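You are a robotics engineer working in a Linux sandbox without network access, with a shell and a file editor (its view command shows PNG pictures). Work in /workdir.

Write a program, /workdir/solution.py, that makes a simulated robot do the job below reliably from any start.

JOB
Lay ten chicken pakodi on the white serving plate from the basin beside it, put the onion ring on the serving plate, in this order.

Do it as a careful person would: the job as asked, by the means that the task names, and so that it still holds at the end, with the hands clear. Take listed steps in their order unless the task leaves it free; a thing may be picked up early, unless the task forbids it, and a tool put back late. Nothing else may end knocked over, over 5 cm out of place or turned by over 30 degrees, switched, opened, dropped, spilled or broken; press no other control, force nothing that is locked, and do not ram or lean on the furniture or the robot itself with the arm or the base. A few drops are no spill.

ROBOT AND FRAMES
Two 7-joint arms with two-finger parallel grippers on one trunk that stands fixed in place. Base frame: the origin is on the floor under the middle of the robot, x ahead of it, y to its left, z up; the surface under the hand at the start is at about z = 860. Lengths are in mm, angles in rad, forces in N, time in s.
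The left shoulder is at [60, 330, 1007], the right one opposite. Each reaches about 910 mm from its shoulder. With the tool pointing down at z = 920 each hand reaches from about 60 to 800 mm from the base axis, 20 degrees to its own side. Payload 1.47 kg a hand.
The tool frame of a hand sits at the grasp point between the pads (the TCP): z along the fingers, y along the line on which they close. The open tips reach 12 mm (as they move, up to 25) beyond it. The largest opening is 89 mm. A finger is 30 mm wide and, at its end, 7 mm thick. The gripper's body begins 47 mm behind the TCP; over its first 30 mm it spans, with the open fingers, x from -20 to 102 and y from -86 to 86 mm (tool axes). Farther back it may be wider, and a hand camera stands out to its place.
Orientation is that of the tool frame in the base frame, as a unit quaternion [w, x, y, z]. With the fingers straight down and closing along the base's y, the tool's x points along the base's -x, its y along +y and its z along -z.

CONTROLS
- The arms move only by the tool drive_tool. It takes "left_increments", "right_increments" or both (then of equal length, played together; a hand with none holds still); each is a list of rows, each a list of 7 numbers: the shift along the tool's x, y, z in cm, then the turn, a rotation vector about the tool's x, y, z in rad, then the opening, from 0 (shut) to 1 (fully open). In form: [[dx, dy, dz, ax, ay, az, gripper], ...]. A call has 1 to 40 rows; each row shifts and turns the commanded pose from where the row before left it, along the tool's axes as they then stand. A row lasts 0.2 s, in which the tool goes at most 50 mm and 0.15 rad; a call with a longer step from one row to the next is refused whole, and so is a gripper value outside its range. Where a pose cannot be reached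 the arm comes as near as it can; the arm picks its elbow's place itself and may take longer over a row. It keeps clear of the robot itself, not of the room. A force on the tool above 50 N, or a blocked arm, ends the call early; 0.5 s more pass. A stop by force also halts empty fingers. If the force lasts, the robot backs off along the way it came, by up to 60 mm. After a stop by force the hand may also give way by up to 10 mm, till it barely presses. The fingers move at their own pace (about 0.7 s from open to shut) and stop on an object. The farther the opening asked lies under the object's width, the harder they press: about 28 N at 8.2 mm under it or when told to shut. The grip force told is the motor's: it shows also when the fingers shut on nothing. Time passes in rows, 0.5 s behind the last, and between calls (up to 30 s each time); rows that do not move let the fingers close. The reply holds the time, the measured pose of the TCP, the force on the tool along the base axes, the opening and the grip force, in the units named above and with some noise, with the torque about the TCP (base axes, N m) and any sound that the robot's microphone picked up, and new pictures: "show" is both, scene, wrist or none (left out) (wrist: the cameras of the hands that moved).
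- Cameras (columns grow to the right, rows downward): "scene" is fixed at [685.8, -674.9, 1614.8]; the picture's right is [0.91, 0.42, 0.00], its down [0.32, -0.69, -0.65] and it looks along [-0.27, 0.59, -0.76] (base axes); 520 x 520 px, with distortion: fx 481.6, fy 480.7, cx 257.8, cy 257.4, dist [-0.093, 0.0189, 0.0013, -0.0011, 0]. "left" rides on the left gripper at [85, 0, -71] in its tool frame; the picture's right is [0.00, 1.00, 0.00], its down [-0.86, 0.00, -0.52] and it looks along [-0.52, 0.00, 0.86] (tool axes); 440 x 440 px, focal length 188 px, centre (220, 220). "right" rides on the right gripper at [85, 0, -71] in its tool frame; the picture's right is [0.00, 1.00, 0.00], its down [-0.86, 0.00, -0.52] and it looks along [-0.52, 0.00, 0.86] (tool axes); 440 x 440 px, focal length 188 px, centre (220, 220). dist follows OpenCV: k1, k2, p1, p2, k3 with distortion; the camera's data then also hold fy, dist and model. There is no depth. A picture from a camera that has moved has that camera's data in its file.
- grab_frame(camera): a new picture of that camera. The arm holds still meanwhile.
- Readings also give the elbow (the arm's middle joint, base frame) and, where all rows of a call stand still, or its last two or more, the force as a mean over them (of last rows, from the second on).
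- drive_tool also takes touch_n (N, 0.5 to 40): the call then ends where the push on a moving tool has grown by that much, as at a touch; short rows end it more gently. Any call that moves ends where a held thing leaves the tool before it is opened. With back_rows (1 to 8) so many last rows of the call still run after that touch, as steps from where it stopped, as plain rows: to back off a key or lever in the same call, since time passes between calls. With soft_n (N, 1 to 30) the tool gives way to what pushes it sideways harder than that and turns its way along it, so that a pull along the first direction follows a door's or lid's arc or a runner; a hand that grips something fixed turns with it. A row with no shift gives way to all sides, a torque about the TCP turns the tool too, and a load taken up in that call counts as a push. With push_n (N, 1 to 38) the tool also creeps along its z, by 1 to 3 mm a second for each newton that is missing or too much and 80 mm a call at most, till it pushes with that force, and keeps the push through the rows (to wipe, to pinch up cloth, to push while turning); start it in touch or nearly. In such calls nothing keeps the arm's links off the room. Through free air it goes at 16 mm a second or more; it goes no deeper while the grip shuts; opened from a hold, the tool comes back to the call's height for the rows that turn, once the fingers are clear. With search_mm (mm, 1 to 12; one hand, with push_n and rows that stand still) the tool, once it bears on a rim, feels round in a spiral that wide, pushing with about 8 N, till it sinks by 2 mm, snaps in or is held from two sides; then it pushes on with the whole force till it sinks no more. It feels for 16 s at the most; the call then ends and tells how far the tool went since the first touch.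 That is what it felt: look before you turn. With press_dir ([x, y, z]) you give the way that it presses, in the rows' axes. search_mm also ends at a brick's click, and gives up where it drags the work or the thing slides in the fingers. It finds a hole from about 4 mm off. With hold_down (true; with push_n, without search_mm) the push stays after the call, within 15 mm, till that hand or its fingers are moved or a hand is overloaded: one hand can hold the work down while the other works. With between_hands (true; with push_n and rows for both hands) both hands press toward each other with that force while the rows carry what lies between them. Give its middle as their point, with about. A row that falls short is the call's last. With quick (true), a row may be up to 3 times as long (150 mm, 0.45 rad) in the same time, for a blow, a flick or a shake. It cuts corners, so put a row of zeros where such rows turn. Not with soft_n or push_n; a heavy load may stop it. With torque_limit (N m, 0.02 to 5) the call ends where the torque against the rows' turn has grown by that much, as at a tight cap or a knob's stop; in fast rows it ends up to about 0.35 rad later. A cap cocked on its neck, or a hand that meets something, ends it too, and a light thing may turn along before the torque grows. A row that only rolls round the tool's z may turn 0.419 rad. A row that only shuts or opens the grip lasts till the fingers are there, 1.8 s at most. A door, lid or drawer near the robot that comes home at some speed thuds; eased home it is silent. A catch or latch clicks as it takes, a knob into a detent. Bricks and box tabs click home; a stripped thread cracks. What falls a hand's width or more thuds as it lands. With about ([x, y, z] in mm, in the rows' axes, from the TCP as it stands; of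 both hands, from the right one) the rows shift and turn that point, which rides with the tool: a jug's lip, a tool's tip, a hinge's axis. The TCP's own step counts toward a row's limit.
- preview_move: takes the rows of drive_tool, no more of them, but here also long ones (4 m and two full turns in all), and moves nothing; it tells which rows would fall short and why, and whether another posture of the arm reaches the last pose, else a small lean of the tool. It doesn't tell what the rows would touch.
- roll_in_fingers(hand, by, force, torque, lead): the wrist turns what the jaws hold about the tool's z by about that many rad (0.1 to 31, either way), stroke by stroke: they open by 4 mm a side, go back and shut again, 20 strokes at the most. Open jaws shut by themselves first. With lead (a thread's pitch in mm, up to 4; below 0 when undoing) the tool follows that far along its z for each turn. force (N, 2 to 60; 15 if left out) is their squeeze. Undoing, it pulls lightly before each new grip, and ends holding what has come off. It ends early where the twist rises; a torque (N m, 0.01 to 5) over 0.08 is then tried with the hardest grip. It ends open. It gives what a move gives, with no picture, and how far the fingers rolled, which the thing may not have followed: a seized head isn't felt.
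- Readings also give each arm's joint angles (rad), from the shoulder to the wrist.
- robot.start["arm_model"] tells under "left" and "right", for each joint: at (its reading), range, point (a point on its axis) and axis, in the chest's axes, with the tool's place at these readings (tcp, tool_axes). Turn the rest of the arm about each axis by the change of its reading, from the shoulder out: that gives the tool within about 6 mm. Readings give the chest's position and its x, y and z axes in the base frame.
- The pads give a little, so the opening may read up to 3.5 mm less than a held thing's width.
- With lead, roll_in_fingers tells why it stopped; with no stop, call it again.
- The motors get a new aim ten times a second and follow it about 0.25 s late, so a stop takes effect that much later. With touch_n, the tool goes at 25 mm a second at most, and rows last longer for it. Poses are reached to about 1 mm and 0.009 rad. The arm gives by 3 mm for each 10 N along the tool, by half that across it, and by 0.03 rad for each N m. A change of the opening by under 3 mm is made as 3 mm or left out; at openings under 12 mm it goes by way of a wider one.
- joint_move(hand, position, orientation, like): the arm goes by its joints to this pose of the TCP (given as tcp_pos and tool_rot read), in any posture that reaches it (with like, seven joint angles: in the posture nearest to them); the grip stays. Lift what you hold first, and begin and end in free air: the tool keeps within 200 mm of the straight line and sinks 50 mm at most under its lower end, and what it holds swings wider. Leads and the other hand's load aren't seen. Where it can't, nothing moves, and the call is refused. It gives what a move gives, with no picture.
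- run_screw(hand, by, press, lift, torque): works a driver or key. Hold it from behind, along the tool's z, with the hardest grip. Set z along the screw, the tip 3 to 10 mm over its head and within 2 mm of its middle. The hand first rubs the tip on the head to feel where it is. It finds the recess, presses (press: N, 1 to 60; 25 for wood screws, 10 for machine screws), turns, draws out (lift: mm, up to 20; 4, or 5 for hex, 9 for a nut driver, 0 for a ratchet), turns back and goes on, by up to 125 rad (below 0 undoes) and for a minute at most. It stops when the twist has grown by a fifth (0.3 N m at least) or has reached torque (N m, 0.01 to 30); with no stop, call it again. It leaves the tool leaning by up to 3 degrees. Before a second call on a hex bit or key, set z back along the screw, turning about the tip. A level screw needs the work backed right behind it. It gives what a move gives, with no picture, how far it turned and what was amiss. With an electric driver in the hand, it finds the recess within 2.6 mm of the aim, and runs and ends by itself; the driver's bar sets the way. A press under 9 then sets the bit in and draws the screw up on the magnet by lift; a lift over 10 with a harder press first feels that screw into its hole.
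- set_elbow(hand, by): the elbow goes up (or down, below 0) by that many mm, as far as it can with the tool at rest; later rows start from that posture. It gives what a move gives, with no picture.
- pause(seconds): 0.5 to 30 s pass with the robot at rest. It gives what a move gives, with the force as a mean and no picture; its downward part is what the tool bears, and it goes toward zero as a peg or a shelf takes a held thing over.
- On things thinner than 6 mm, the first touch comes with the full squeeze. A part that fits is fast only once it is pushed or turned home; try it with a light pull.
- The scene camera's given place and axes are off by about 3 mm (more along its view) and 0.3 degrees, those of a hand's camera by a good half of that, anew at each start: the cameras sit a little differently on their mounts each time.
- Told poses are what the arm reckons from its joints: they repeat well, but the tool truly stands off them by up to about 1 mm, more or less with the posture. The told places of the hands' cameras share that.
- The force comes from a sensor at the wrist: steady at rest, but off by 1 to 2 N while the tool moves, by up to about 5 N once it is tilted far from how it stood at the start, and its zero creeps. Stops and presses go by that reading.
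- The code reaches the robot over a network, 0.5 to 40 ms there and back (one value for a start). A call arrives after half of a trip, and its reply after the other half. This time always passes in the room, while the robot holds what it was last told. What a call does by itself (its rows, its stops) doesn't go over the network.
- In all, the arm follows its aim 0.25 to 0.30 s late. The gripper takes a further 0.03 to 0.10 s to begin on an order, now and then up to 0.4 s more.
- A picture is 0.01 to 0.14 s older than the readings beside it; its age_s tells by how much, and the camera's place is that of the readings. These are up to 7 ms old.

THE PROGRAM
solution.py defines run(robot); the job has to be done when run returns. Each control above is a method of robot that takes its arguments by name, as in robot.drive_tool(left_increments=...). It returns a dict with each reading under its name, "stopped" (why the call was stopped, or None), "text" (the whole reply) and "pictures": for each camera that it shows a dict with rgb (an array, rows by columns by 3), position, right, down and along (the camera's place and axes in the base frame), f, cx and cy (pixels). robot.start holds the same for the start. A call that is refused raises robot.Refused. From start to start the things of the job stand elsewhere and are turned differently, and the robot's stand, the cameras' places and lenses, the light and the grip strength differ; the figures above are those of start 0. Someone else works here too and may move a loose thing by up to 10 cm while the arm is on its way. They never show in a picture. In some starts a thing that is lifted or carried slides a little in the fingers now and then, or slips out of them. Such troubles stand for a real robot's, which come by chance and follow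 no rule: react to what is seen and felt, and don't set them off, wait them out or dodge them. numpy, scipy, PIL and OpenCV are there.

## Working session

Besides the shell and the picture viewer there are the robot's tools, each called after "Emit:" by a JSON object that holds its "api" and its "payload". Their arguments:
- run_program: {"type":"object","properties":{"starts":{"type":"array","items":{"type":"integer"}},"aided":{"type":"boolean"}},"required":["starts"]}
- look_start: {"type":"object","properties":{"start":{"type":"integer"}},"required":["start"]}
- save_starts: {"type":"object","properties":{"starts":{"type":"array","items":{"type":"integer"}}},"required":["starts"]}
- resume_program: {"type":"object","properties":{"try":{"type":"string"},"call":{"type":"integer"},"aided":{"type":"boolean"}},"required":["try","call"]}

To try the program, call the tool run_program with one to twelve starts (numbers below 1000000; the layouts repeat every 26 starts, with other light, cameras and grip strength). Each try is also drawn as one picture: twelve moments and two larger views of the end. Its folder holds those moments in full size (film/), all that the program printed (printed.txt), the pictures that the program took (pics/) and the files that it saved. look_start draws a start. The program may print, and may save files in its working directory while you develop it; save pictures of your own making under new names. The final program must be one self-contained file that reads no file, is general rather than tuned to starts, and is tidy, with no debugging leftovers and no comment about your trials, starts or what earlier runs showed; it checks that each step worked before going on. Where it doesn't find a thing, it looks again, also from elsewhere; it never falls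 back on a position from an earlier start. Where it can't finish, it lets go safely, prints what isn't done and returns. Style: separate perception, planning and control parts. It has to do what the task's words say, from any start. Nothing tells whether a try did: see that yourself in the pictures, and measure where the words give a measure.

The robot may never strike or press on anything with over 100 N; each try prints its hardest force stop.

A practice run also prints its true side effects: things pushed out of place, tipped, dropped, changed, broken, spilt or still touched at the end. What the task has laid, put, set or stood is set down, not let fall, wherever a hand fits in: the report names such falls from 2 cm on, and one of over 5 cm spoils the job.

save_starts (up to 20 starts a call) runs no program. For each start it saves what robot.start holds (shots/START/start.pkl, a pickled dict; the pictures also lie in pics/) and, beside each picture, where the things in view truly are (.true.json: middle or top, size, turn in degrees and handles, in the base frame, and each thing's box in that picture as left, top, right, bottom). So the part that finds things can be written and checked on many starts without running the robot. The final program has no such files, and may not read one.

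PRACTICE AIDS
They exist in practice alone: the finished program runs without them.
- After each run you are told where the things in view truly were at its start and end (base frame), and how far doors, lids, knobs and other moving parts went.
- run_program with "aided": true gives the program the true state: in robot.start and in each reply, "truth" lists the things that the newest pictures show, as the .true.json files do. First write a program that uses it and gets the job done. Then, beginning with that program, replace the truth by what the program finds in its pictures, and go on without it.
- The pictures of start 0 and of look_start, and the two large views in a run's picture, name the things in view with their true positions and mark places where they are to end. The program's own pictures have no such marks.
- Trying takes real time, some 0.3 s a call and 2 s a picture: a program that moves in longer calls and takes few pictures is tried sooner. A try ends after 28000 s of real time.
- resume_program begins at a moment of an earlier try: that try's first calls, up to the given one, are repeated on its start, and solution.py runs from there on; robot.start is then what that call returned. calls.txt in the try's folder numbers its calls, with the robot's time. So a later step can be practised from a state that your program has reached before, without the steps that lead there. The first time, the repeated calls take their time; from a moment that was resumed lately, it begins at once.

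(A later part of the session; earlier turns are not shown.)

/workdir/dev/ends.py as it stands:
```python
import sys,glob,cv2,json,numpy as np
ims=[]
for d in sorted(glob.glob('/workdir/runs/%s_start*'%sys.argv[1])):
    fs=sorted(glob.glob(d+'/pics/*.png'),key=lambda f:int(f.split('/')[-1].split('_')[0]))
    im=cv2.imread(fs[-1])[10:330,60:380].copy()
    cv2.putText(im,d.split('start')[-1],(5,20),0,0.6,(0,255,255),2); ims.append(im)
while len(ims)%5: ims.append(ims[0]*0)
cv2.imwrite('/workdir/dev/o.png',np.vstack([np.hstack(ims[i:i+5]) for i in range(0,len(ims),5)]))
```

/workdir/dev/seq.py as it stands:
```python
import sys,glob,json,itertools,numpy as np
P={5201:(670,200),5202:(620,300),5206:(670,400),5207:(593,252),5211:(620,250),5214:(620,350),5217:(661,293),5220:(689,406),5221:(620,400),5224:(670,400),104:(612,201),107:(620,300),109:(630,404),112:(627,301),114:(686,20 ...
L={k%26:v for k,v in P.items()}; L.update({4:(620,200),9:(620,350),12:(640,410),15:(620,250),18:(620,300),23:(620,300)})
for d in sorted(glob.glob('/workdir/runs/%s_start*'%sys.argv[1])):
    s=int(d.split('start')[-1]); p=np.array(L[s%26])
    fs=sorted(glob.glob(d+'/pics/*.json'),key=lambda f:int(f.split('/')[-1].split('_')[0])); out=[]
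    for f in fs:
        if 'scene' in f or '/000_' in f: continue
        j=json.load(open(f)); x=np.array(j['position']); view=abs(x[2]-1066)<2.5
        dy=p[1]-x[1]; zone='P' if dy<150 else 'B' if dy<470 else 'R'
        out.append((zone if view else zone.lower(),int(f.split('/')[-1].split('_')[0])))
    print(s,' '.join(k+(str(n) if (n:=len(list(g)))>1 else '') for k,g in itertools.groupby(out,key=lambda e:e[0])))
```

Emit:
{"api": "run_program", "payload": {"starts": [20804,20807,20808,20812,20814,20816,20822,20809,20810,20817,20825]}}

```text
start 20804: the program ran to its end; ended at 854 s after 548 calls; force stops 0; side effects: none; picture: runs/036_start20804/film.png
truly, at the start (base frame, mm): serving plate middle [620.0, 200.0, 871.0], turned -90.0 degrees; chicken pakodi middle [612.0, -115.0, 877.0], turned 47.0 degrees; chicken pakodi middle [549.0, -39.0, 875.0], turned -152.0 degrees; chicken pakodi middle [503.0, -114.0, 875.0], turned -45.0 degrees; chicken pakodi middle [582.0, -62.0, 876.0], turned 160.0 degrees; chicken pakodi middle [499.0, -48.0, 876.0], turned -113.0 degrees; chicken pakodi middle [557.0, -120.0, 873.0], turned -4.0 degrees; chicken pakodi middle [534.0, -13.0, 885.0], turned -152.0 degrees; chicken pakodi middle [516.0, -147.0, 879.0], turned 5.0 degrees; chicken pakodi middle [588.0, -96.0, 883.0], turned 60.0 degrees; chicken pakodi middle [529.0, -105.0, 875.0], turned 66.0 degrees; chicken pakodi middle [585.0, -151.0, 880.0], turned 25.0 degrees; chicken pakodi middle [602.0, -35.0, 883.0], turned 139.0 degrees; onion ring middle [415.0, -450.0, 887.0], turned -85.0 degrees; onion slice middle [459.0, -343.0, 882.0], turned -129.0 degrees; onion slice middle [485.0, -374.0, 882.0], turned -89.0 degrees
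truly, at the end (base frame, mm): serving plate middle [618.0, 197.0, 871.0], turned -92.0 degrees; chicken pakodi middle [613.0, 271.0, 884.0], turned 85.0 degrees; chicken pakodi middle [557.0, 203.0, 878.0], turned -109.0 degrees; chicken pakodi middle [680.0, 217.0, 879.0], turned -22.0 degrees; chicken pakodi middle [531.0, 202.0, 890.0], turned -56.0 degrees; chicken pakodi middle [632.0, 201.0, 877.0], turned 82.0 degrees; chicken pakodi middle [683.0, 190.0, 877.0], turned -115.0 degrees; chicken pakodi middle [534.0, -13.0, 881.0], turned -150.0 degrees; chicken pakodi middle [640.0, 255.0, 881.0], turned 39.0 degrees; chicken pakodi middle [588.0, 235.0, 879.0], turned 160.0 degrees; chicken pakodi middle [658.0, 239.0, 877.0], turned 63.0 degrees; chicken pakodi middle [655.0, 156.0, 879.0], turned -75.0 degrees; chicken pakodi middle [593.0, -40.0, 882.0], turned 138.0 degrees; onion ring middle [596.0, 157.0, 874.0], turned -20.0 degrees; onion slice middle [459.0, -343.0, 882.0], turned -129.0 degrees; onion slice middle [485.0, -374.0, 882.0], turned -89.0 degrees
truly, parts that move: middle table drawer slides from 0 (shut) to 330 (open) mm: 0 at the start, 0 to 0 on the way, 0 at the end; left table drawer slides from 0 (shut) to 330 (open) mm: 0 at the start, 0 to 0 on the way, 0 at the end; back burner knob turns from 0 (shut) to 150 (open) degrees: 0 at the start, 0 to 0 on the way, 0 at the end

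start 20807: the program ran to its end; ended at 669 s after 438 calls; force stops 0; side effects: none; picture: runs/036_start20807/film.png
truly, at the start (base frame, mm): serving plate middle [593.0, 252.0, 871.0], turned -85.0 degrees; chicken pakodi middle [637.0, -68.0, 877.0], turned 41.0 degrees; chicken pakodi middle [583.0, 14.0, 875.0], turned -158.0 degrees; chicken pakodi middle [529.0, -56.0, 875.0], turned -51.0 degrees; chicken pakodi middle [613.0, -12.0, 876.0], turned 154.0 degrees; chicken pakodi middle [533.0, 10.0, 876.0], turned -119.0 degrees; chicken pakodi middle [583.0, -67.0, 873.0], turned -10.0 degrees; chicken pakodi middle [571.0, 41.0, 885.0], turned -158.0 degrees; chicken pakodi middle [539.0, -90.0, 879.0], turned -1.0 degrees; chicken pakodi middle [616.0, -46.0, 883.0], turned 54.0 degrees; chicken pakodi middle [556.0, -49.0, 875.0], turned 60.0 degrees; chicken pakodi middle [607.0, -101.0, 880.0], turned 19.0 degrees; chicken pakodi middle [636.0, 12.0, 883.0], turned 133.0 degrees; onion ring middle [429.0, -391.0, 887.0], turned -98.0 degrees; onion slice middle [496.0, -296.0, 882.0], turned -142.0 degrees; onion slice middle [514.0, -332.0, 882.0], turned -102.0 degrees
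truly, at the end (base frame, mm): serving plate middle [599.0, 253.0, 871.0], turned -85.0 degrees; chicken pakodi middle [641.0, -73.0, 877.0], turned 56.0 degrees; chicken pakodi middle [655.0, 235.0, 877.0], turned 134.0 degrees; chicken pakodi middle [649.0, 302.0, 881.0], turned 24.0 degrees; chicken pakodi middle [629.0, 208.0, 877.0], turned -37.0 degrees; chicken pakodi middle [609.0, 271.0, 877.0], turned -66.0 degrees; chicken pakodi middle [534.0, 260.0, 877.0], turned 70.0 degrees; chicken pakodi middle [600.0, 318.0, 886.0], turned -151.0 degrees; chicken pakodi middle [656.0, 274.0, 881.0], turned -97.0 degrees; chicken pakodi middle [609.0, 177.0, 888.0], turned -168.0 degrees; chicken pakodi middle [620.0, 305.0, 876.0], turned 104.0 degrees; chicken pakodi middle [605.0, -98.0, 877.0], turned 20.0 degrees; chicken pakodi middle [562.0, 289.0, 884.0], turned 134.0 degrees; onion ring middle [571.0, 220.0, 872.0], turned 3.0 degrees; onion slice middle [506.0, -381.0, 882.0], turned -9.0 degrees; onion slice middle [496.0, -296.0, 882.0], turned -142.0 degrees
truly, parts that move: middle table drawer slides from 0 (shut) to 330 (open) mm: 0 at the start, 0 to 0 on the way, 0 at the end

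start 20808: the program ran to its end; ended at 774 s after 506 calls; force stops 0; side effects: none; picture: runs/036_start20808/film.png
truly, at the start (base frame, mm): serving plate middle [627.0, 301.0, 871.0], turned -91.0 degrees; chicken pakodi middle [694.0, -9.0, 877.0], turned 43.0 degrees; chicken pakodi middle [637.0, 71.0, 875.0], turned -156.0 degrees; chicken pakodi middle [586.0, -1.0, 875.0], turned -49.0 degrees; chicken pakodi middle [668.0, 46.0, 876.0], turned 156.0 degrees; chicken pakodi middle [587.0, 65.0, 876.0], turned -117.0 degrees; chicken pakodi middle [640.0, -10.0, 873.0], turned -8.0 degrees; chicken pakodi middle [624.0, 98.0, 885.0], turned -156.0 degrees; chicken pakodi middle [597.0, -35.0, 879.0], turned 1.0 degrees; chicken pakodi middle [672.0, 12.0, 883.0], turned 56.0 degrees; chicken pakodi middle [613.0, 7.0, 875.0], turned 62.0 degrees; chicken pakodi middle [666.0, -43.0, 880.0], turned 21.0 degrees; chicken pakodi middle [691.0, 71.0, 883.0], turned 135.0 degrees; onion ring middle [511.0, -318.0, 887.0], turned -89.0 degrees; onion slice middle [563.0, -215.0, 882.0], turned -133.0 degrees; onion slice middle [586.0, -247.0, 882.0], turned -93.0 degrees
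truly, at the end (base frame, mm): serving plate middle [629.0, 301.0, 871.0], turned -90.0 degrees; chicken pakodi middle [695.0, -4.0, 877.0], turned 37.0 degrees; chicken pakodi middle [661.0, 244.0, 879.0], turned 107.0 degrees; chicken pakodi middle [700.0, 285.0, 882.0], turned -38.0 degrees; chicken pakodi middle [637.0, 339.0, 883.0], turned -84.0 degrees; chicken pakodi middle [684.0, 337.0, 881.0], turned 124.0 degrees; chicken pakodi middle [680.0, 268.0, 875.0], turned 0.0 degrees; chicken pakodi middle [603.0, 365.0, 887.0], turned 139.0 degrees; chicken pakodi middle [645.0, 377.0, 887.0], turned 15.0 degrees; chicken pakodi middle [641.0, 285.0, 880.0], turned -175.0 degrees; chicken pakodi middle [673.0, 301.0, 876.0], turned 83.0 degrees; chicken pakodi middle [668.0, -44.0, 879.0], turned 24.0 degrees; chicken pakodi middle [613.0, 248.0, 884.0], turned -142.0 degrees; onion ring middle [593.0, 295.0, 872.0], turned 49.0 degrees; onion slice middle [585.0, -296.0, 882.0], turned -1.0 degrees; small chopping board middle [591.0, -332.0, 870.0], turned -91.0 degrees
truly, parts that move: left table drawer slides from 0 (shut) to 330 (open) mm: 0 at the start, 0 to 0 on the way, 0 at the end; middle table drawer slides from 0 (shut) to 330 (open) mm: 0 at the start, 0 to 0 on the way, 0 at the end

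start 20812: the program ran to its end; ended at 802 s after 523 calls; force stops 0; side effects: none; picture: runs/036_start20812/film.png
truly, at the start (base frame, mm): serving plate middle [644.0, 411.0, 871.0], turned -83.0 degrees; chicken pakodi middle [710.0, 77.0, 877.0], turned 38.0 degrees; chicken pakodi middle [661.0, 163.0, 875.0], turned -162.0 degrees; chicken pakodi middle [603.0, 95.0, 875.0], turned -54.0 degrees; chicken pakodi middle [689.0, 134.0, 876.0], turned 151.0 degrees; chicken pakodi middle [610.0, 161.0, 876.0], turned -122.0 degrees; chicken pakodi middle [656.0, 81.0, 873.0], turned -13.0 degrees; chicken pakodi middle [650.0, 190.0, 885.0], turned -161.0 degrees; chicken pakodi middle [611.0, 61.0, 879.0], turned -4.0 degrees; chicken pakodi middle [690.0, 100.0, 883.0], turned 50.0 degrees; chicken pakodi middle [630.0, 101.0, 875.0], turned 56.0 degrees; chicken pakodi middle [679.0, 46.0, 880.0], turned 16.0 degrees; chicken pakodi middle [714.0, 157.0, 883.0], turned 130.0 degrees; onion ring middle [533.0, -254.0, 887.0], turned -88.0 degrees; onion slice middle [583.0, -150.0, 882.0], turned -132.0 degrees; pakodi basin middle [657.0, 118.0, 904.0], turned -93.0 degrees
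truly, at the end (base frame, mm): serving plate middle [641.0, 407.0, 871.0], turned -84.0 degrees; chicken pakodi middle [716.0, 74.0, 877.0], turned 42.0 degrees; chicken pakodi middle [702.0, 373.0, 880.0], turned -131.0 degrees; chicken pakodi middle [667.0, 420.0, 876.0], turned 12.0 degrees; chicken pakodi middle [630.0, 349.0, 878.0], turned 127.0 degrees; chicken pakodi middle [712.0, 419.0, 882.0], turned -141.0 degrees; chicken pakodi middle [663.0, 341.0, 878.0], turned 46.0 degrees; chicken pakodi middle [663.0, 470.0, 886.0], turned -167.0 degrees; chicken pakodi middle [659.0, 372.0, 878.0], turned -35.0 degrees; chicken pakodi middle [604.0, 462.0, 882.0], turned -160.0 degrees; chicken pakodi middle [693.0, 448.0, 881.0], turned -152.0 degrees; chicken pakodi middle [679.0, 46.0, 879.0], turned 19.0 degrees; chicken pakodi middle [578.0, 365.0, 890.0], turned 138.0 degrees; onion ring middle [624.0, 414.0, 872.0], turned -52.0 degrees; onion slice middle [607.0, -231.0, 882.0], turned 0.0 degrees; small chopping board middle [613.0, -267.0, 870.0], turned -90.0 degrees
truly, parts that move: middle table drawer slides from 0 (shut) to 330 (open) mm: 0 at the start, 0 to 0 on the way, 0 at the end; left table drawer slides from 0 (shut) to 330 (open) mm: 0 at the start, 0 to 0 on the way, 0 at the end

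start 20814: the program ran to its end; ended at 731 s after 479 calls; force stops 0; side effects: none; picture: runs/036_start20814/film.png
truly, at the start (base frame, mm): serving plate middle [620.0, 350.0, 871.0], turned -90.0 degrees; chicken pakodi middle [705.0, 42.0, 877.0], turned 41.0 degrees; chicken pakodi middle [651.0, 125.0, 875.0], turned -159.0 degrees; chicken pakodi middle [597.0, 55.0, 875.0], turned -52.0 degrees; chicken pakodi middle [682.0, 98.0, 876.0], turned 154.0 degrees; chicken pakodi middle [601.0, 121.0, 876.0], turned -119.0 degrees; chicken pakodi middle [651.0, 43.0, 873.0], turned -11.0 degrees; chicken pakodi middle [639.0, 152.0, 885.0], turned -158.0 degrees; chicken pakodi middle [607.0, 20.0, 879.0], turned -1.0 degrees; chicken pakodi middle [684.0, 64.0, 883.0], turned 53.0 degrees; chicken pakodi middle [624.0, 61.0, 875.0], turned 59.0 degrees; chicken pakodi middle [675.0, 9.0, 880.0], turned 19.0 degrees; chicken pakodi middle [705.0, 122.0, 883.0], turned 133.0 degrees; onion ring middle [456.0, -272.0, 887.0], turned -106.0 degrees; onion slice middle [536.0, -188.0, 882.0], turned -150.0 degrees; onion slice middle [549.0, -226.0, 882.0], turned -110.0 degrees
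truly, at the end (base frame, mm): serving plate middle [620.0, 352.0, 871.0], turned -90.0 degrees; chicken pakodi middle [645.0, 300.0, 879.0], turned 25.0 degrees; chicken pakodi middle [643.0, 424.0, 882.0], turned 149.0 degrees; chicken pakodi middle [689.0, 367.0, 881.0], turned 25.0 degrees; chicken pakodi middle [610.0, 295.0, 877.0], turned 96.0 degrees; chicken pakodi middle [682.0, 317.0, 882.0], turned 136.0 degrees; chicken pakodi middle [662.0, 391.0, 874.0], turned -125.0 degrees; chicken pakodi middle [565.0, 302.0, 888.0], turned 154.0 degrees; chicken pakodi middle [607.0, 21.0, 879.0], turned -2.0 degrees; chicken pakodi middle [631.0, 356.0, 879.0], turned -144.0 degrees; chicken pakodi middle [663.0, 358.0, 876.0], turned 104.0 degrees; chicken pakodi middle [667.0, 10.0, 877.0], turned 19.0 degrees; chicken pakodi middle [595.0, 416.0, 886.0], turned -147.0 degrees; onion ring middle [592.0, 372.0, 872.0], turned -109.0 degrees; lemon middle [557.0, -441.0, 908.0]; small chopping board middle [529.0, -309.0, 870.0], turned -108.0 degrees
truly, parts that move: middle table drawer slides from 0 (shut) to 330 (open) mm: 0 at the start, 0 to 0 on the way, 0 at the end

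start 20816: the program ran to its end; ended at 924 s after 588 calls; force stops 0; side effects: none; picture: runs/036_start20816/film.png
truly, at the start (base frame, mm): serving plate middle [620.0, 300.0, 871.0], turned -90.0 degrees; chicken pakodi middle [672.0, -26.0, 877.0], turned 38.0 degrees; chicken pakodi middle [622.0, 59.0, 875.0], turned -161.0 degrees; chicken pakodi middle [565.0, -8.0, 875.0], turned -54.0 degrees; chicken pakodi middle [651.0, 31.0, 876.0], turned 151.0 degrees; chicken pakodi middle [572.0, 57.0, 876.0], turned -122.0 degrees; chicken pakodi middle [618.0, -22.0, 873.0], turned -13.0 degrees; chicken pakodi middle [612.0, 87.0, 885.0], turned -161.0 degrees; chicken pakodi middle [573.0, -43.0, 879.0], turned -4.0 degrees; chicken pakodi middle [652.0, -3.0, 883.0], turned 51.0 degrees; chicken pakodi middle [592.0, -3.0, 875.0], turned 56.0 degrees; chicken pakodi middle [641.0, -57.0, 880.0], turned 16.0 degrees; chicken pakodi middle [676.0, 54.0, 883.0], turned 130.0 degrees; onion ring middle [512.0, -323.0, 887.0], turned -91.0 degrees; onion slice middle [567.0, -221.0, 882.0], turned -134.0 degrees; onion slice middle [589.0, -254.0, 882.0], turned -95.0 degrees
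truly, at the end (base frame, mm): serving plate middle [619.0, 298.0, 871.0], turned -91.0 degrees; chicken pakodi middle [675.0, -32.0, 877.0], turned 53.0 degrees; chicken pakodi middle [612.0, 244.0, 877.0], turned -81.0 degrees; chicken pakodi middle [680.0, 325.0, 880.0], turned -49.0 degrees; chicken pakodi middle [658.0, 362.0, 883.0], turned -86.0 degrees; chicken pakodi middle [680.0, 294.0, 880.0], turned 2.0 degrees; chicken pakodi middle [645.0, 327.0, 874.0], turned -24.0 degrees; chicken pakodi middle [571.0, 245.0, 887.0], turned 145.0 degrees; chicken pakodi middle [685.0, 256.0, 886.0], turned -145.0 degrees; chicken pakodi middle [650.0, 241.0, 881.0], turned 66.0 degrees; chicken pakodi middle [642.0, 286.0, 877.0], turned 133.0 degrees; chicken pakodi middle [639.0, -56.0, 879.0], turned 17.0 degrees; chicken pakodi middle [603.0, 349.0, 883.0], turned 178.0 degrees; onion ring middle [600.0, 298.0, 872.0], turned 39.0 degrees; onion slice middle [588.0, -303.0, 882.0], turned -2.0 degrees; small chopping board middle [592.0, -339.0, 870.0], turned -93.0 degrees
truly, parts that move: left table drawer slides from 0 (shut) to 330 (open) mm: 0 at the start, 0 to 0 on the way, 0 at the end; middle table drawer slides from 0 (shut) to 330 (open) mm: 0 at the start, 0 to 0 on the way, 0 at the end

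start 20822: the program ran to its end; ended at 758 s after 500 calls; force stops 0; side effects: none; picture: runs/036_start20822/film.png
truly, at the start (base frame, mm): serving plate middle [636.0, 330.0, 871.0], turned -64.0 degrees; chicken pakodi middle [703.0, -28.0, 877.0], turned 38.0 degrees; chicken pakodi middle [654.0, 58.0, 875.0], turned -162.0 degrees; chicken pakodi middle [596.0, -9.0, 875.0], turned -55.0 degrees; chicken pakodi middle [683.0, 29.0, 876.0], turned 150.0 degrees; chicken pakodi middle [603.0, 56.0, 876.0], turned -122.0 degrees; chicken pakodi middle [649.0, -23.0, 873.0], turned -14.0 degrees; chicken pakodi middle [643.0, 85.0, 885.0], turned -161.0 degrees; chicken pakodi middle [604.0, -44.0, 879.0], turned -4.0 degrees; chicken pakodi middle [683.0, -5.0, 883.0], turned 50.0 degrees; chicken pakodi middle [623.0, -4.0, 875.0], turned 56.0 degrees; chicken pakodi middle [671.0, -59.0, 880.0], turned 16.0 degrees; chicken pakodi middle [707.0, 52.0, 883.0], turned 130.0 degrees; onion ring middle [463.0, -334.0, 887.0], turned -101.0 degrees; onion slice middle [535.0, -243.0, 882.0], turned -145.0 degrees; onion slice middle [551.0, -280.0, 882.0], turned -105.0 degrees
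truly, at the end (base frame, mm): serving plate middle [634.0, 329.0, 871.0], turned -63.0 degrees; chicken pakodi middle [675.0, 380.0, 881.0], turned 36.0 degrees; chicken pakodi middle [626.0, 270.0, 878.0], turned -55.0 degrees; chicken pakodi middle [687.0, 356.0, 877.0], turned 52.0 degrees; chicken pakodi middle [643.0, 377.0, 877.0], turned -130.0 degrees; chicken pakodi middle [688.0, 284.0, 882.0], turned -123.0 degrees; chicken pakodi middle [661.0, 346.0, 874.0], turned -82.0 degrees; chicken pakodi middle [603.0, 72.0, 883.0], turned -156.0 degrees; chicken pakodi middle [707.0, 327.0, 883.0], turned -69.0 degrees; chicken pakodi middle [640.0, 313.0, 880.0], turned 92.0 degrees; chicken pakodi middle [681.0, 322.0, 877.0], turned 95.0 degrees; chicken pakodi middle [665.0, -51.0, 877.0], turned 16.0 degrees; chicken pakodi middle [608.0, 392.0, 888.0], turned 43.0 degrees; onion ring middle [593.0, 313.0, 872.0], turned -59.0 degrees; onion slice middle [541.0, -328.0, 882.0], turned -12.0 degrees; small chopping board middle [539.0, -364.0, 870.0], turned -103.0 degrees
truly, parts that move: middle table drawer slides from 0 (shut) to 330 (open) mm: 0 at the start, 0 to 0 on the way, 0 at the end

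start 20809: the program ran to its end; ended at 724 s after 460 calls; force stops 0; side effects: none; picture: runs/036_start20809/film.png
truly, at the start (base frame, mm): serving plate middle [620.0, 350.0, 871.0], turned -90.0 degrees; chicken pakodi middle [606.0, 40.0, 877.0], turned 43.0 degrees; chicken pakodi middle [549.0, 121.0, 875.0], turned -157.0 degrees; chicken pakodi middle [498.0, 49.0, 875.0], turned -50.0 degrees; chicken pakodi middle [580.0, 95.0, 876.0], turned 156.0 degrees; chicken pakodi middle [499.0, 115.0, 876.0], turned -117.0 degrees; chicken pakodi middle [551.0, 40.0, 873.0], turned -8.0 degrees; chicken pakodi middle [536.0, 148.0, 885.0], turned -156.0 degrees; chicken pakodi middle [508.0, 15.0, 879.0], turned 1.0 degrees; chicken pakodi middle [584.0, 61.0, 883.0], turned 55.0 degrees; chicken pakodi middle [524.0, 57.0, 875.0], turned 61.0 degrees; chicken pakodi middle [577.0, 7.0, 880.0], turned 21.0 degrees; chicken pakodi middle [602.0, 121.0, 883.0], turned 135.0 degrees; onion ring middle [549.0, -292.0, 887.0], turned -98.0 degrees; pakodi basin middle [549.0, 76.0, 904.0], turned -88.0 degrees; onion slice middle [616.0, -198.0, 882.0], turned -142.0 degrees
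truly, at the end (base frame, mm): serving plate middle [625.0, 346.0, 871.0], turned -89.0 degrees; chicken pakodi middle [634.0, 411.0, 881.0], turned -58.0 degrees; chicken pakodi middle [590.0, 403.0, 879.0], turned 177.0 degrees; chicken pakodi middle [690.0, 319.0, 881.0], turned -61.0 degrees; chicken pakodi middle [634.0, 298.0, 880.0], turned -168.0 degrees; chicken pakodi middle [685.0, 391.0, 883.0], turned -74.0 degrees; chicken pakodi middle [647.0, 378.0, 874.0], turned -12.0 degrees; chicken pakodi middle [574.0, 346.0, 885.0], turned -164.0 degrees; chicken pakodi middle [646.0, 332.0, 878.0], turned -164.0 degrees; chicken pakodi middle [669.0, 291.0, 884.0], turned -85.0 degrees; chicken pakodi middle [680.0, 350.0, 876.0], turned 55.0 degrees; chicken pakodi middle [571.0, 8.0, 877.0], turned 22.0 degrees; chicken pakodi middle [609.0, 113.0, 882.0], turned 138.0 degrees; onion ring middle [589.0, 307.0, 876.0], turned 93.0 degrees; right table drawer middle [428.0, -320.0, 743.0], slid to 0.0 (shut 0.0, open 330.0); left table drawer middle [429.0, 460.0, 743.0], slid to 0.0 (shut 0.0, open 330.0)
truly, parts that move: right table drawer slides from 0 (shut) to 330 (open) mm: 0 at the start, 0 to 0 on the way, 0 at the end; middle table drawer slides from 0 (shut) to 330 (open) mm: 0 at the start, 0 to 0 on the way, 0 at the end; left table drawer slides from 0 (shut) to 330 (open) mm: 0 at the start, 0 to 0 on the way, 0 at the end

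start 20810: the program ran to its end; ended at 832 s after 544 calls; force stops 0; side effects: none; picture: runs/036_start20810/film.png
truly, at the start (base frame, mm): serving plate middle [686.0, 204.0, 871.0], turned -86.0 degrees; chicken pakodi middle [718.0, -123.0, 877.0], turned 37.0 degrees; chicken pakodi middle [669.0, -37.0, 875.0], turned -163.0 degrees; chicken pakodi middle [611.0, -103.0, 875.0], turned -56.0 degrees; chicken pakodi middle [698.0, -66.0, 876.0], turned 150.0 degrees; chicken pakodi middle [619.0, -37.0, 876.0], turned -123.0 degrees; chicken pakodi middle [663.0, -118.0, 873.0], turned -14.0 degrees; chicken pakodi middle [659.0, -9.0, 885.0], turned -162.0 degrees; chicken pakodi middle [618.0, -138.0, 879.0], turned -5.0 degrees; chicken pakodi middle [698.0, -100.0, 883.0], turned 49.0 degrees; chicken pakodi middle [638.0, -98.0, 875.0], turned 55.0 degrees; chicken pakodi middle [685.0, -153.0, 880.0], turned 15.0 degrees; chicken pakodi middle [723.0, -43.0, 883.0], turned 129.0 degrees; onion ring middle [502.0, -422.0, 887.0], turned -108.0 degrees; onion slice middle [585.0, -341.0, 882.0], turned -152.0 degrees; pakodi basin middle [665.0, -81.0, 904.0], turned -94.0 degrees
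truly, at the end (base frame, mm): serving plate middle [688.0, 206.0, 871.0], turned -86.0 degrees; chicken pakodi middle [680.0, 278.0, 883.0], turned 74.0 degrees; chicken pakodi middle [641.0, 243.0, 878.0], turned -107.0 degrees; chicken pakodi middle [754.0, 225.0, 880.0], turned -48.0 degrees; chicken pakodi middle [611.0, 221.0, 884.0], turned -105.0 degrees; chicken pakodi middle [754.0, 186.0, 881.0], turned 158.0 degrees; chicken pakodi middle [720.0, 212.0, 874.0], turned 65.0 degrees; chicken pakodi middle [662.0, -11.0, 880.0], turned -166.0 degrees; chicken pakodi middle [710.0, 261.0, 879.0], turned -73.0 degrees; chicken pakodi middle [682.0, 219.0, 879.0], turned 153.0 degrees; chicken pakodi middle [736.0, 249.0, 879.0], turned 72.0 degrees; chicken pakodi middle [681.0, -152.0, 877.0], turned 16.0 degrees; chicken pakodi middle [720.0, 156.0, 885.0], turned -167.0 degrees; onion ring middle [656.0, 180.0, 872.0], turned -64.0 degrees; onion slice middle [580.0, -426.0, 882.0], turned -20.0 degrees; onion slice middle [585.0, -341.0, 882.0], turned -152.0 degrees
truly, parts that move: middle table drawer slides from 0 (shut) to 330 (open) mm: 0 at the start, 0 to 0 on the way, 0 at the end; left table drawer slides from 0 (shut) to 330 (open) mm: 0 at the start, 0 to 0 on the way, 0 at the end

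start 20817: the program ran to its end; ended at 673 s after 449 calls; force stops 0; side effects: none; picture: runs/036_start20817/film.png
truly, at the start (base frame, mm): serving plate middle [661.0, 293.0, 871.0], turned -87.0 degrees; chicken pakodi middle [657.0, -32.0, 877.0], turned 39.0 degrees; chicken pakodi middle [606.0, 53.0, 875.0], turned -161.0 degrees; chicken pakodi middle [550.0, -15.0, 875.0], turned -54.0 degrees; chicken pakodi middle [636.0, 25.0, 876.0], turned 151.0 degrees; chicken pakodi middle [556.0, 51.0, 876.0], turned -121.0 degrees; chicken pakodi middle [603.0, -28.0, 873.0], turned -13.0 degrees; chicken pakodi middle [595.0, 81.0, 885.0], turned -160.0 degrees; chicken pakodi middle [558.0, -49.0, 879.0], turned -3.0 degrees; chicken pakodi middle [637.0, -9.0, 883.0], turned 51.0 degrees; chicken pakodi middle [577.0, -9.0, 875.0], turned 57.0 degrees; chicken pakodi middle [626.0, -63.0, 880.0], turned 17.0 degrees; chicken pakodi middle [660.0, 49.0, 883.0], turned 131.0 degrees; onion ring middle [519.0, -336.0, 887.0], turned -85.0 degrees; onion slice middle [563.0, -228.0, 882.0], turned -128.0 degrees; pakodi basin middle [603.0, 8.0, 904.0], turned -92.0 degrees
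truly, at the end (base frame, mm): serving plate middle [663.0, 298.0, 871.0], turned -88.0 degrees; chicken pakodi middle [630.0, 246.0, 881.0], turned 150.0 degrees; chicken pakodi middle [676.0, 308.0, 876.0], turned -108.0 degrees; chicken pakodi middle [732.0, 287.0, 881.0], turned -18.0 degrees; chicken pakodi middle [726.0, 336.0, 882.0], turned 134.0 degrees; chicken pakodi middle [715.0, 253.0, 881.0], turned -144.0 degrees; chicken pakodi middle [683.0, 350.0, 874.0], turned -36.0 degrees; chicken pakodi middle [666.0, 226.0, 887.0], turned 56.0 degrees; chicken pakodi middle [559.0, -47.0, 879.0], turned -5.0 degrees; chicken pakodi middle [668.0, 267.0, 881.0], turned -164.0 degrees; chicken pakodi middle [709.0, 304.0, 876.0], turned 73.0 degrees; chicken pakodi middle [625.0, -61.0, 879.0], turned 19.0 degrees; chicken pakodi middle [651.0, 367.0, 886.0], turned 49.0 degrees; onion ring middle [623.0, 322.0, 874.0], turned 34.0 degrees; onion slice middle [592.0, -308.0, 882.0], turned 4.0 degrees; onion slice middle [563.0, -228.0, 882.0], turned -128.0 degrees
truly, parts that move: middle table drawer slides from 0 (shut) to 330 (open) mm: 0 at the start, 0 to 0 on the way, 0 at the end

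start 20825: the program ran to its end; ended at 699 s after 464 calls; force stops 0; side effects: none; picture: runs/036_start20825/film.png
truly, at the start (base frame, mm): serving plate middle [634.0, 351.0, 871.0], turned -87.0 degrees; chicken pakodi middle [704.0, 25.0, 877.0], turned 40.0 degrees; chicken pakodi middle [651.0, 109.0, 875.0], turned -159.0 degrees; chicken pakodi middle [596.0, 39.0, 875.0], turned -52.0 degrees; chicken pakodi middle [681.0, 82.0, 876.0], turned 153.0 degrees; chicken pakodi middle [601.0, 105.0, 876.0], turned -120.0 degrees; chicken pakodi middle [649.0, 28.0, 873.0], turned -11.0 degrees; chicken pakodi middle [639.0, 136.0, 885.0], turned -159.0 degrees; chicken pakodi middle [606.0, 5.0, 879.0], turned -2.0 degrees; chicken pakodi middle [683.0, 48.0, 883.0], turned 53.0 degrees; chicken pakodi middle [623.0, 46.0, 875.0], turned 59.0 degrees; chicken pakodi middle [674.0, -7.0, 880.0], turned 19.0 degrees; chicken pakodi middle [705.0, 106.0, 883.0], turned 132.0 degrees; onion ring middle [480.0, -304.0, 887.0], turned -75.0 degrees; onion slice middle [505.0, -191.0, 882.0], turned -119.0 degrees; onion slice middle [535.0, -216.0, 882.0], turned -79.0 degrees
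truly, at the end (base frame, mm): serving plate middle [637.0, 353.0, 871.0], turned -87.0 degrees; chicken pakodi middle [657.0, 297.0, 880.0], turned 30.0 degrees; chicken pakodi middle [615.0, 295.0, 878.0], turned -145.0 degrees; chicken pakodi middle [709.0, 368.0, 882.0], turned -75.0 degrees; chicken pakodi middle [601.0, 411.0, 881.0], turned -74.0 degrees; chicken pakodi middle [694.0, 313.0, 881.0], turned 138.0 degrees; chicken pakodi middle [668.0, 381.0, 873.0], turned -21.0 degrees; chicken pakodi middle [649.0, 415.0, 885.0], turned -143.0 degrees; chicken pakodi middle [687.0, 399.0, 882.0], turned -15.0 degrees; chicken pakodi middle [639.0, 350.0, 879.0], turned 161.0 degrees; chicken pakodi middle [686.0, 356.0, 876.0], turned 92.0 degrees; chicken pakodi middle [672.0, -3.0, 877.0], turned 18.0 degrees; chicken pakodi middle [706.0, 106.0, 882.0], turned 137.0 degrees; onion ring middle [589.0, 349.0, 874.0], turned -12.0 degrees; onion slice middle [547.0, -264.0, 882.0], turned 13.0 degrees; onion slice middle [505.0, -191.0, 882.0], turned -119.0 degrees
truly, parts that move: middle table drawer slides from 0 (shut) to 330 (open) mm: 0 at the start, 0 to 0 on the way, 0 at the end; left table drawer slides from 0 (shut) to 330 (open) mm: 0 at the start, 0 to 0 on the way, 0 at the end
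```

```bash
cd /workdir && cat runs/036_start*/printed.txt | head; python dev/ends.py 036; python dev/seq.py 036 | sed 's/B4 b/b/g; s/p P3/+/g'; cmp solution.py dev/final_036.py && echo same; grep -n "open(\|import os\|pickle\|truth\|print(" solution.py
```

```text
20804 b3 P3 b b + b + b b + b b + b b + b + b b b + b b b b b + b B9 b b + b + + + b3 R5 r p P8
20807 b3 P3 b b b b + b + b + b b + b b + + b b + b + b + b + b + b3 R5 r p4 P5
20808 b3 P3 b b + b + b b + + + b b + b b b + b + b b + b b + b b + + + b b + B4 R4 r2 p P8
20809 b3 P3 b b + b + b b + b + b b + b + b b b + b b b + b + b b + B4 R4 r2 + p P8
20810 b3 P3 b b + b2 B3 b + b b b b b + b b + b + b + b b b b b b + b b b + b + b + b3 R6 p4 P4 p
20812 b3 P3 b b + b b B9 b b + b b b + b + b b + + b b b + b + b + b + b b + + B4 R5 r p P8
20814 b3 P3 b b + b + b b b + b b + b b + b b + B9 b + + b + b b + b b + B4 R5 r p P8
20816 b3 P3 b b b b + b b b b + b b + b b + b b b b + b b b b + b b + b + b b + b b + B4 R r R2 r R p P8
20817 b3 P3 b b + b + b b + b b b + b + b + b + b b + b b + b b b + B4 r2 R2 r2 p P8
20822 b3 P3 b b b + b + b b + + b b + b b b + b + b b b + b b b + b + b + B4 R4 r R p P8
20825 b3 P3 b b b b + b + b b + b + b + b + b b + b b b b + b b + b + B4 R4 r R p P8
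same
1641:        print("Stopped:", trouble)
1645:        print("Not done:", "; ".join(sorted(job.undone)))
```

View /workdir/dev/o.png

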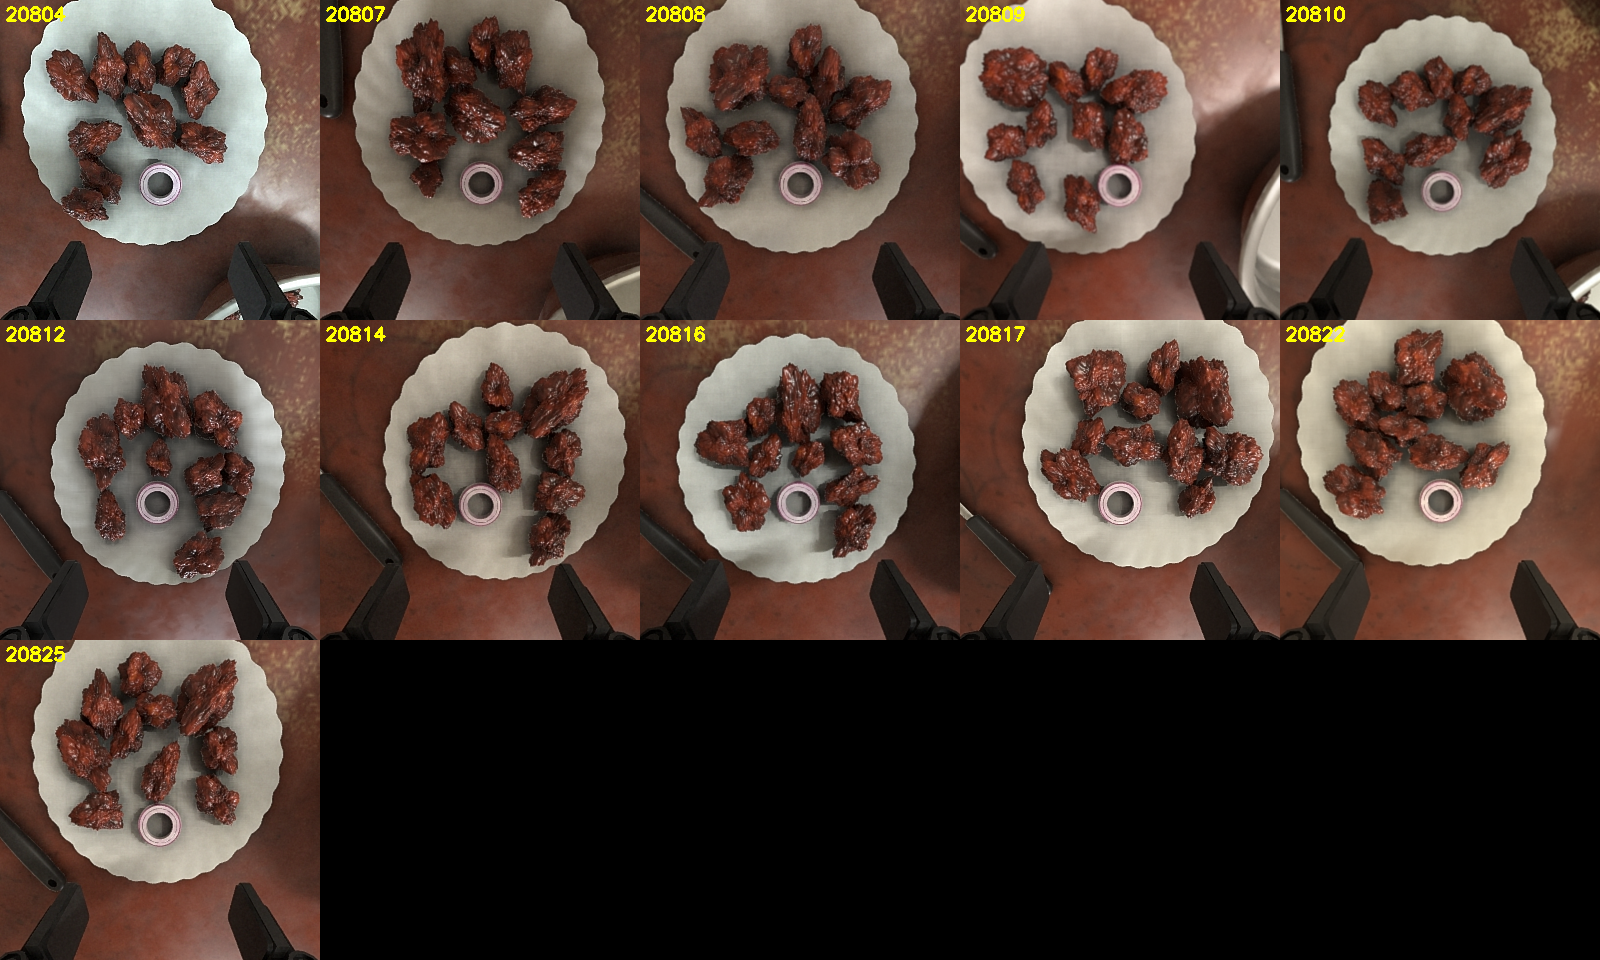

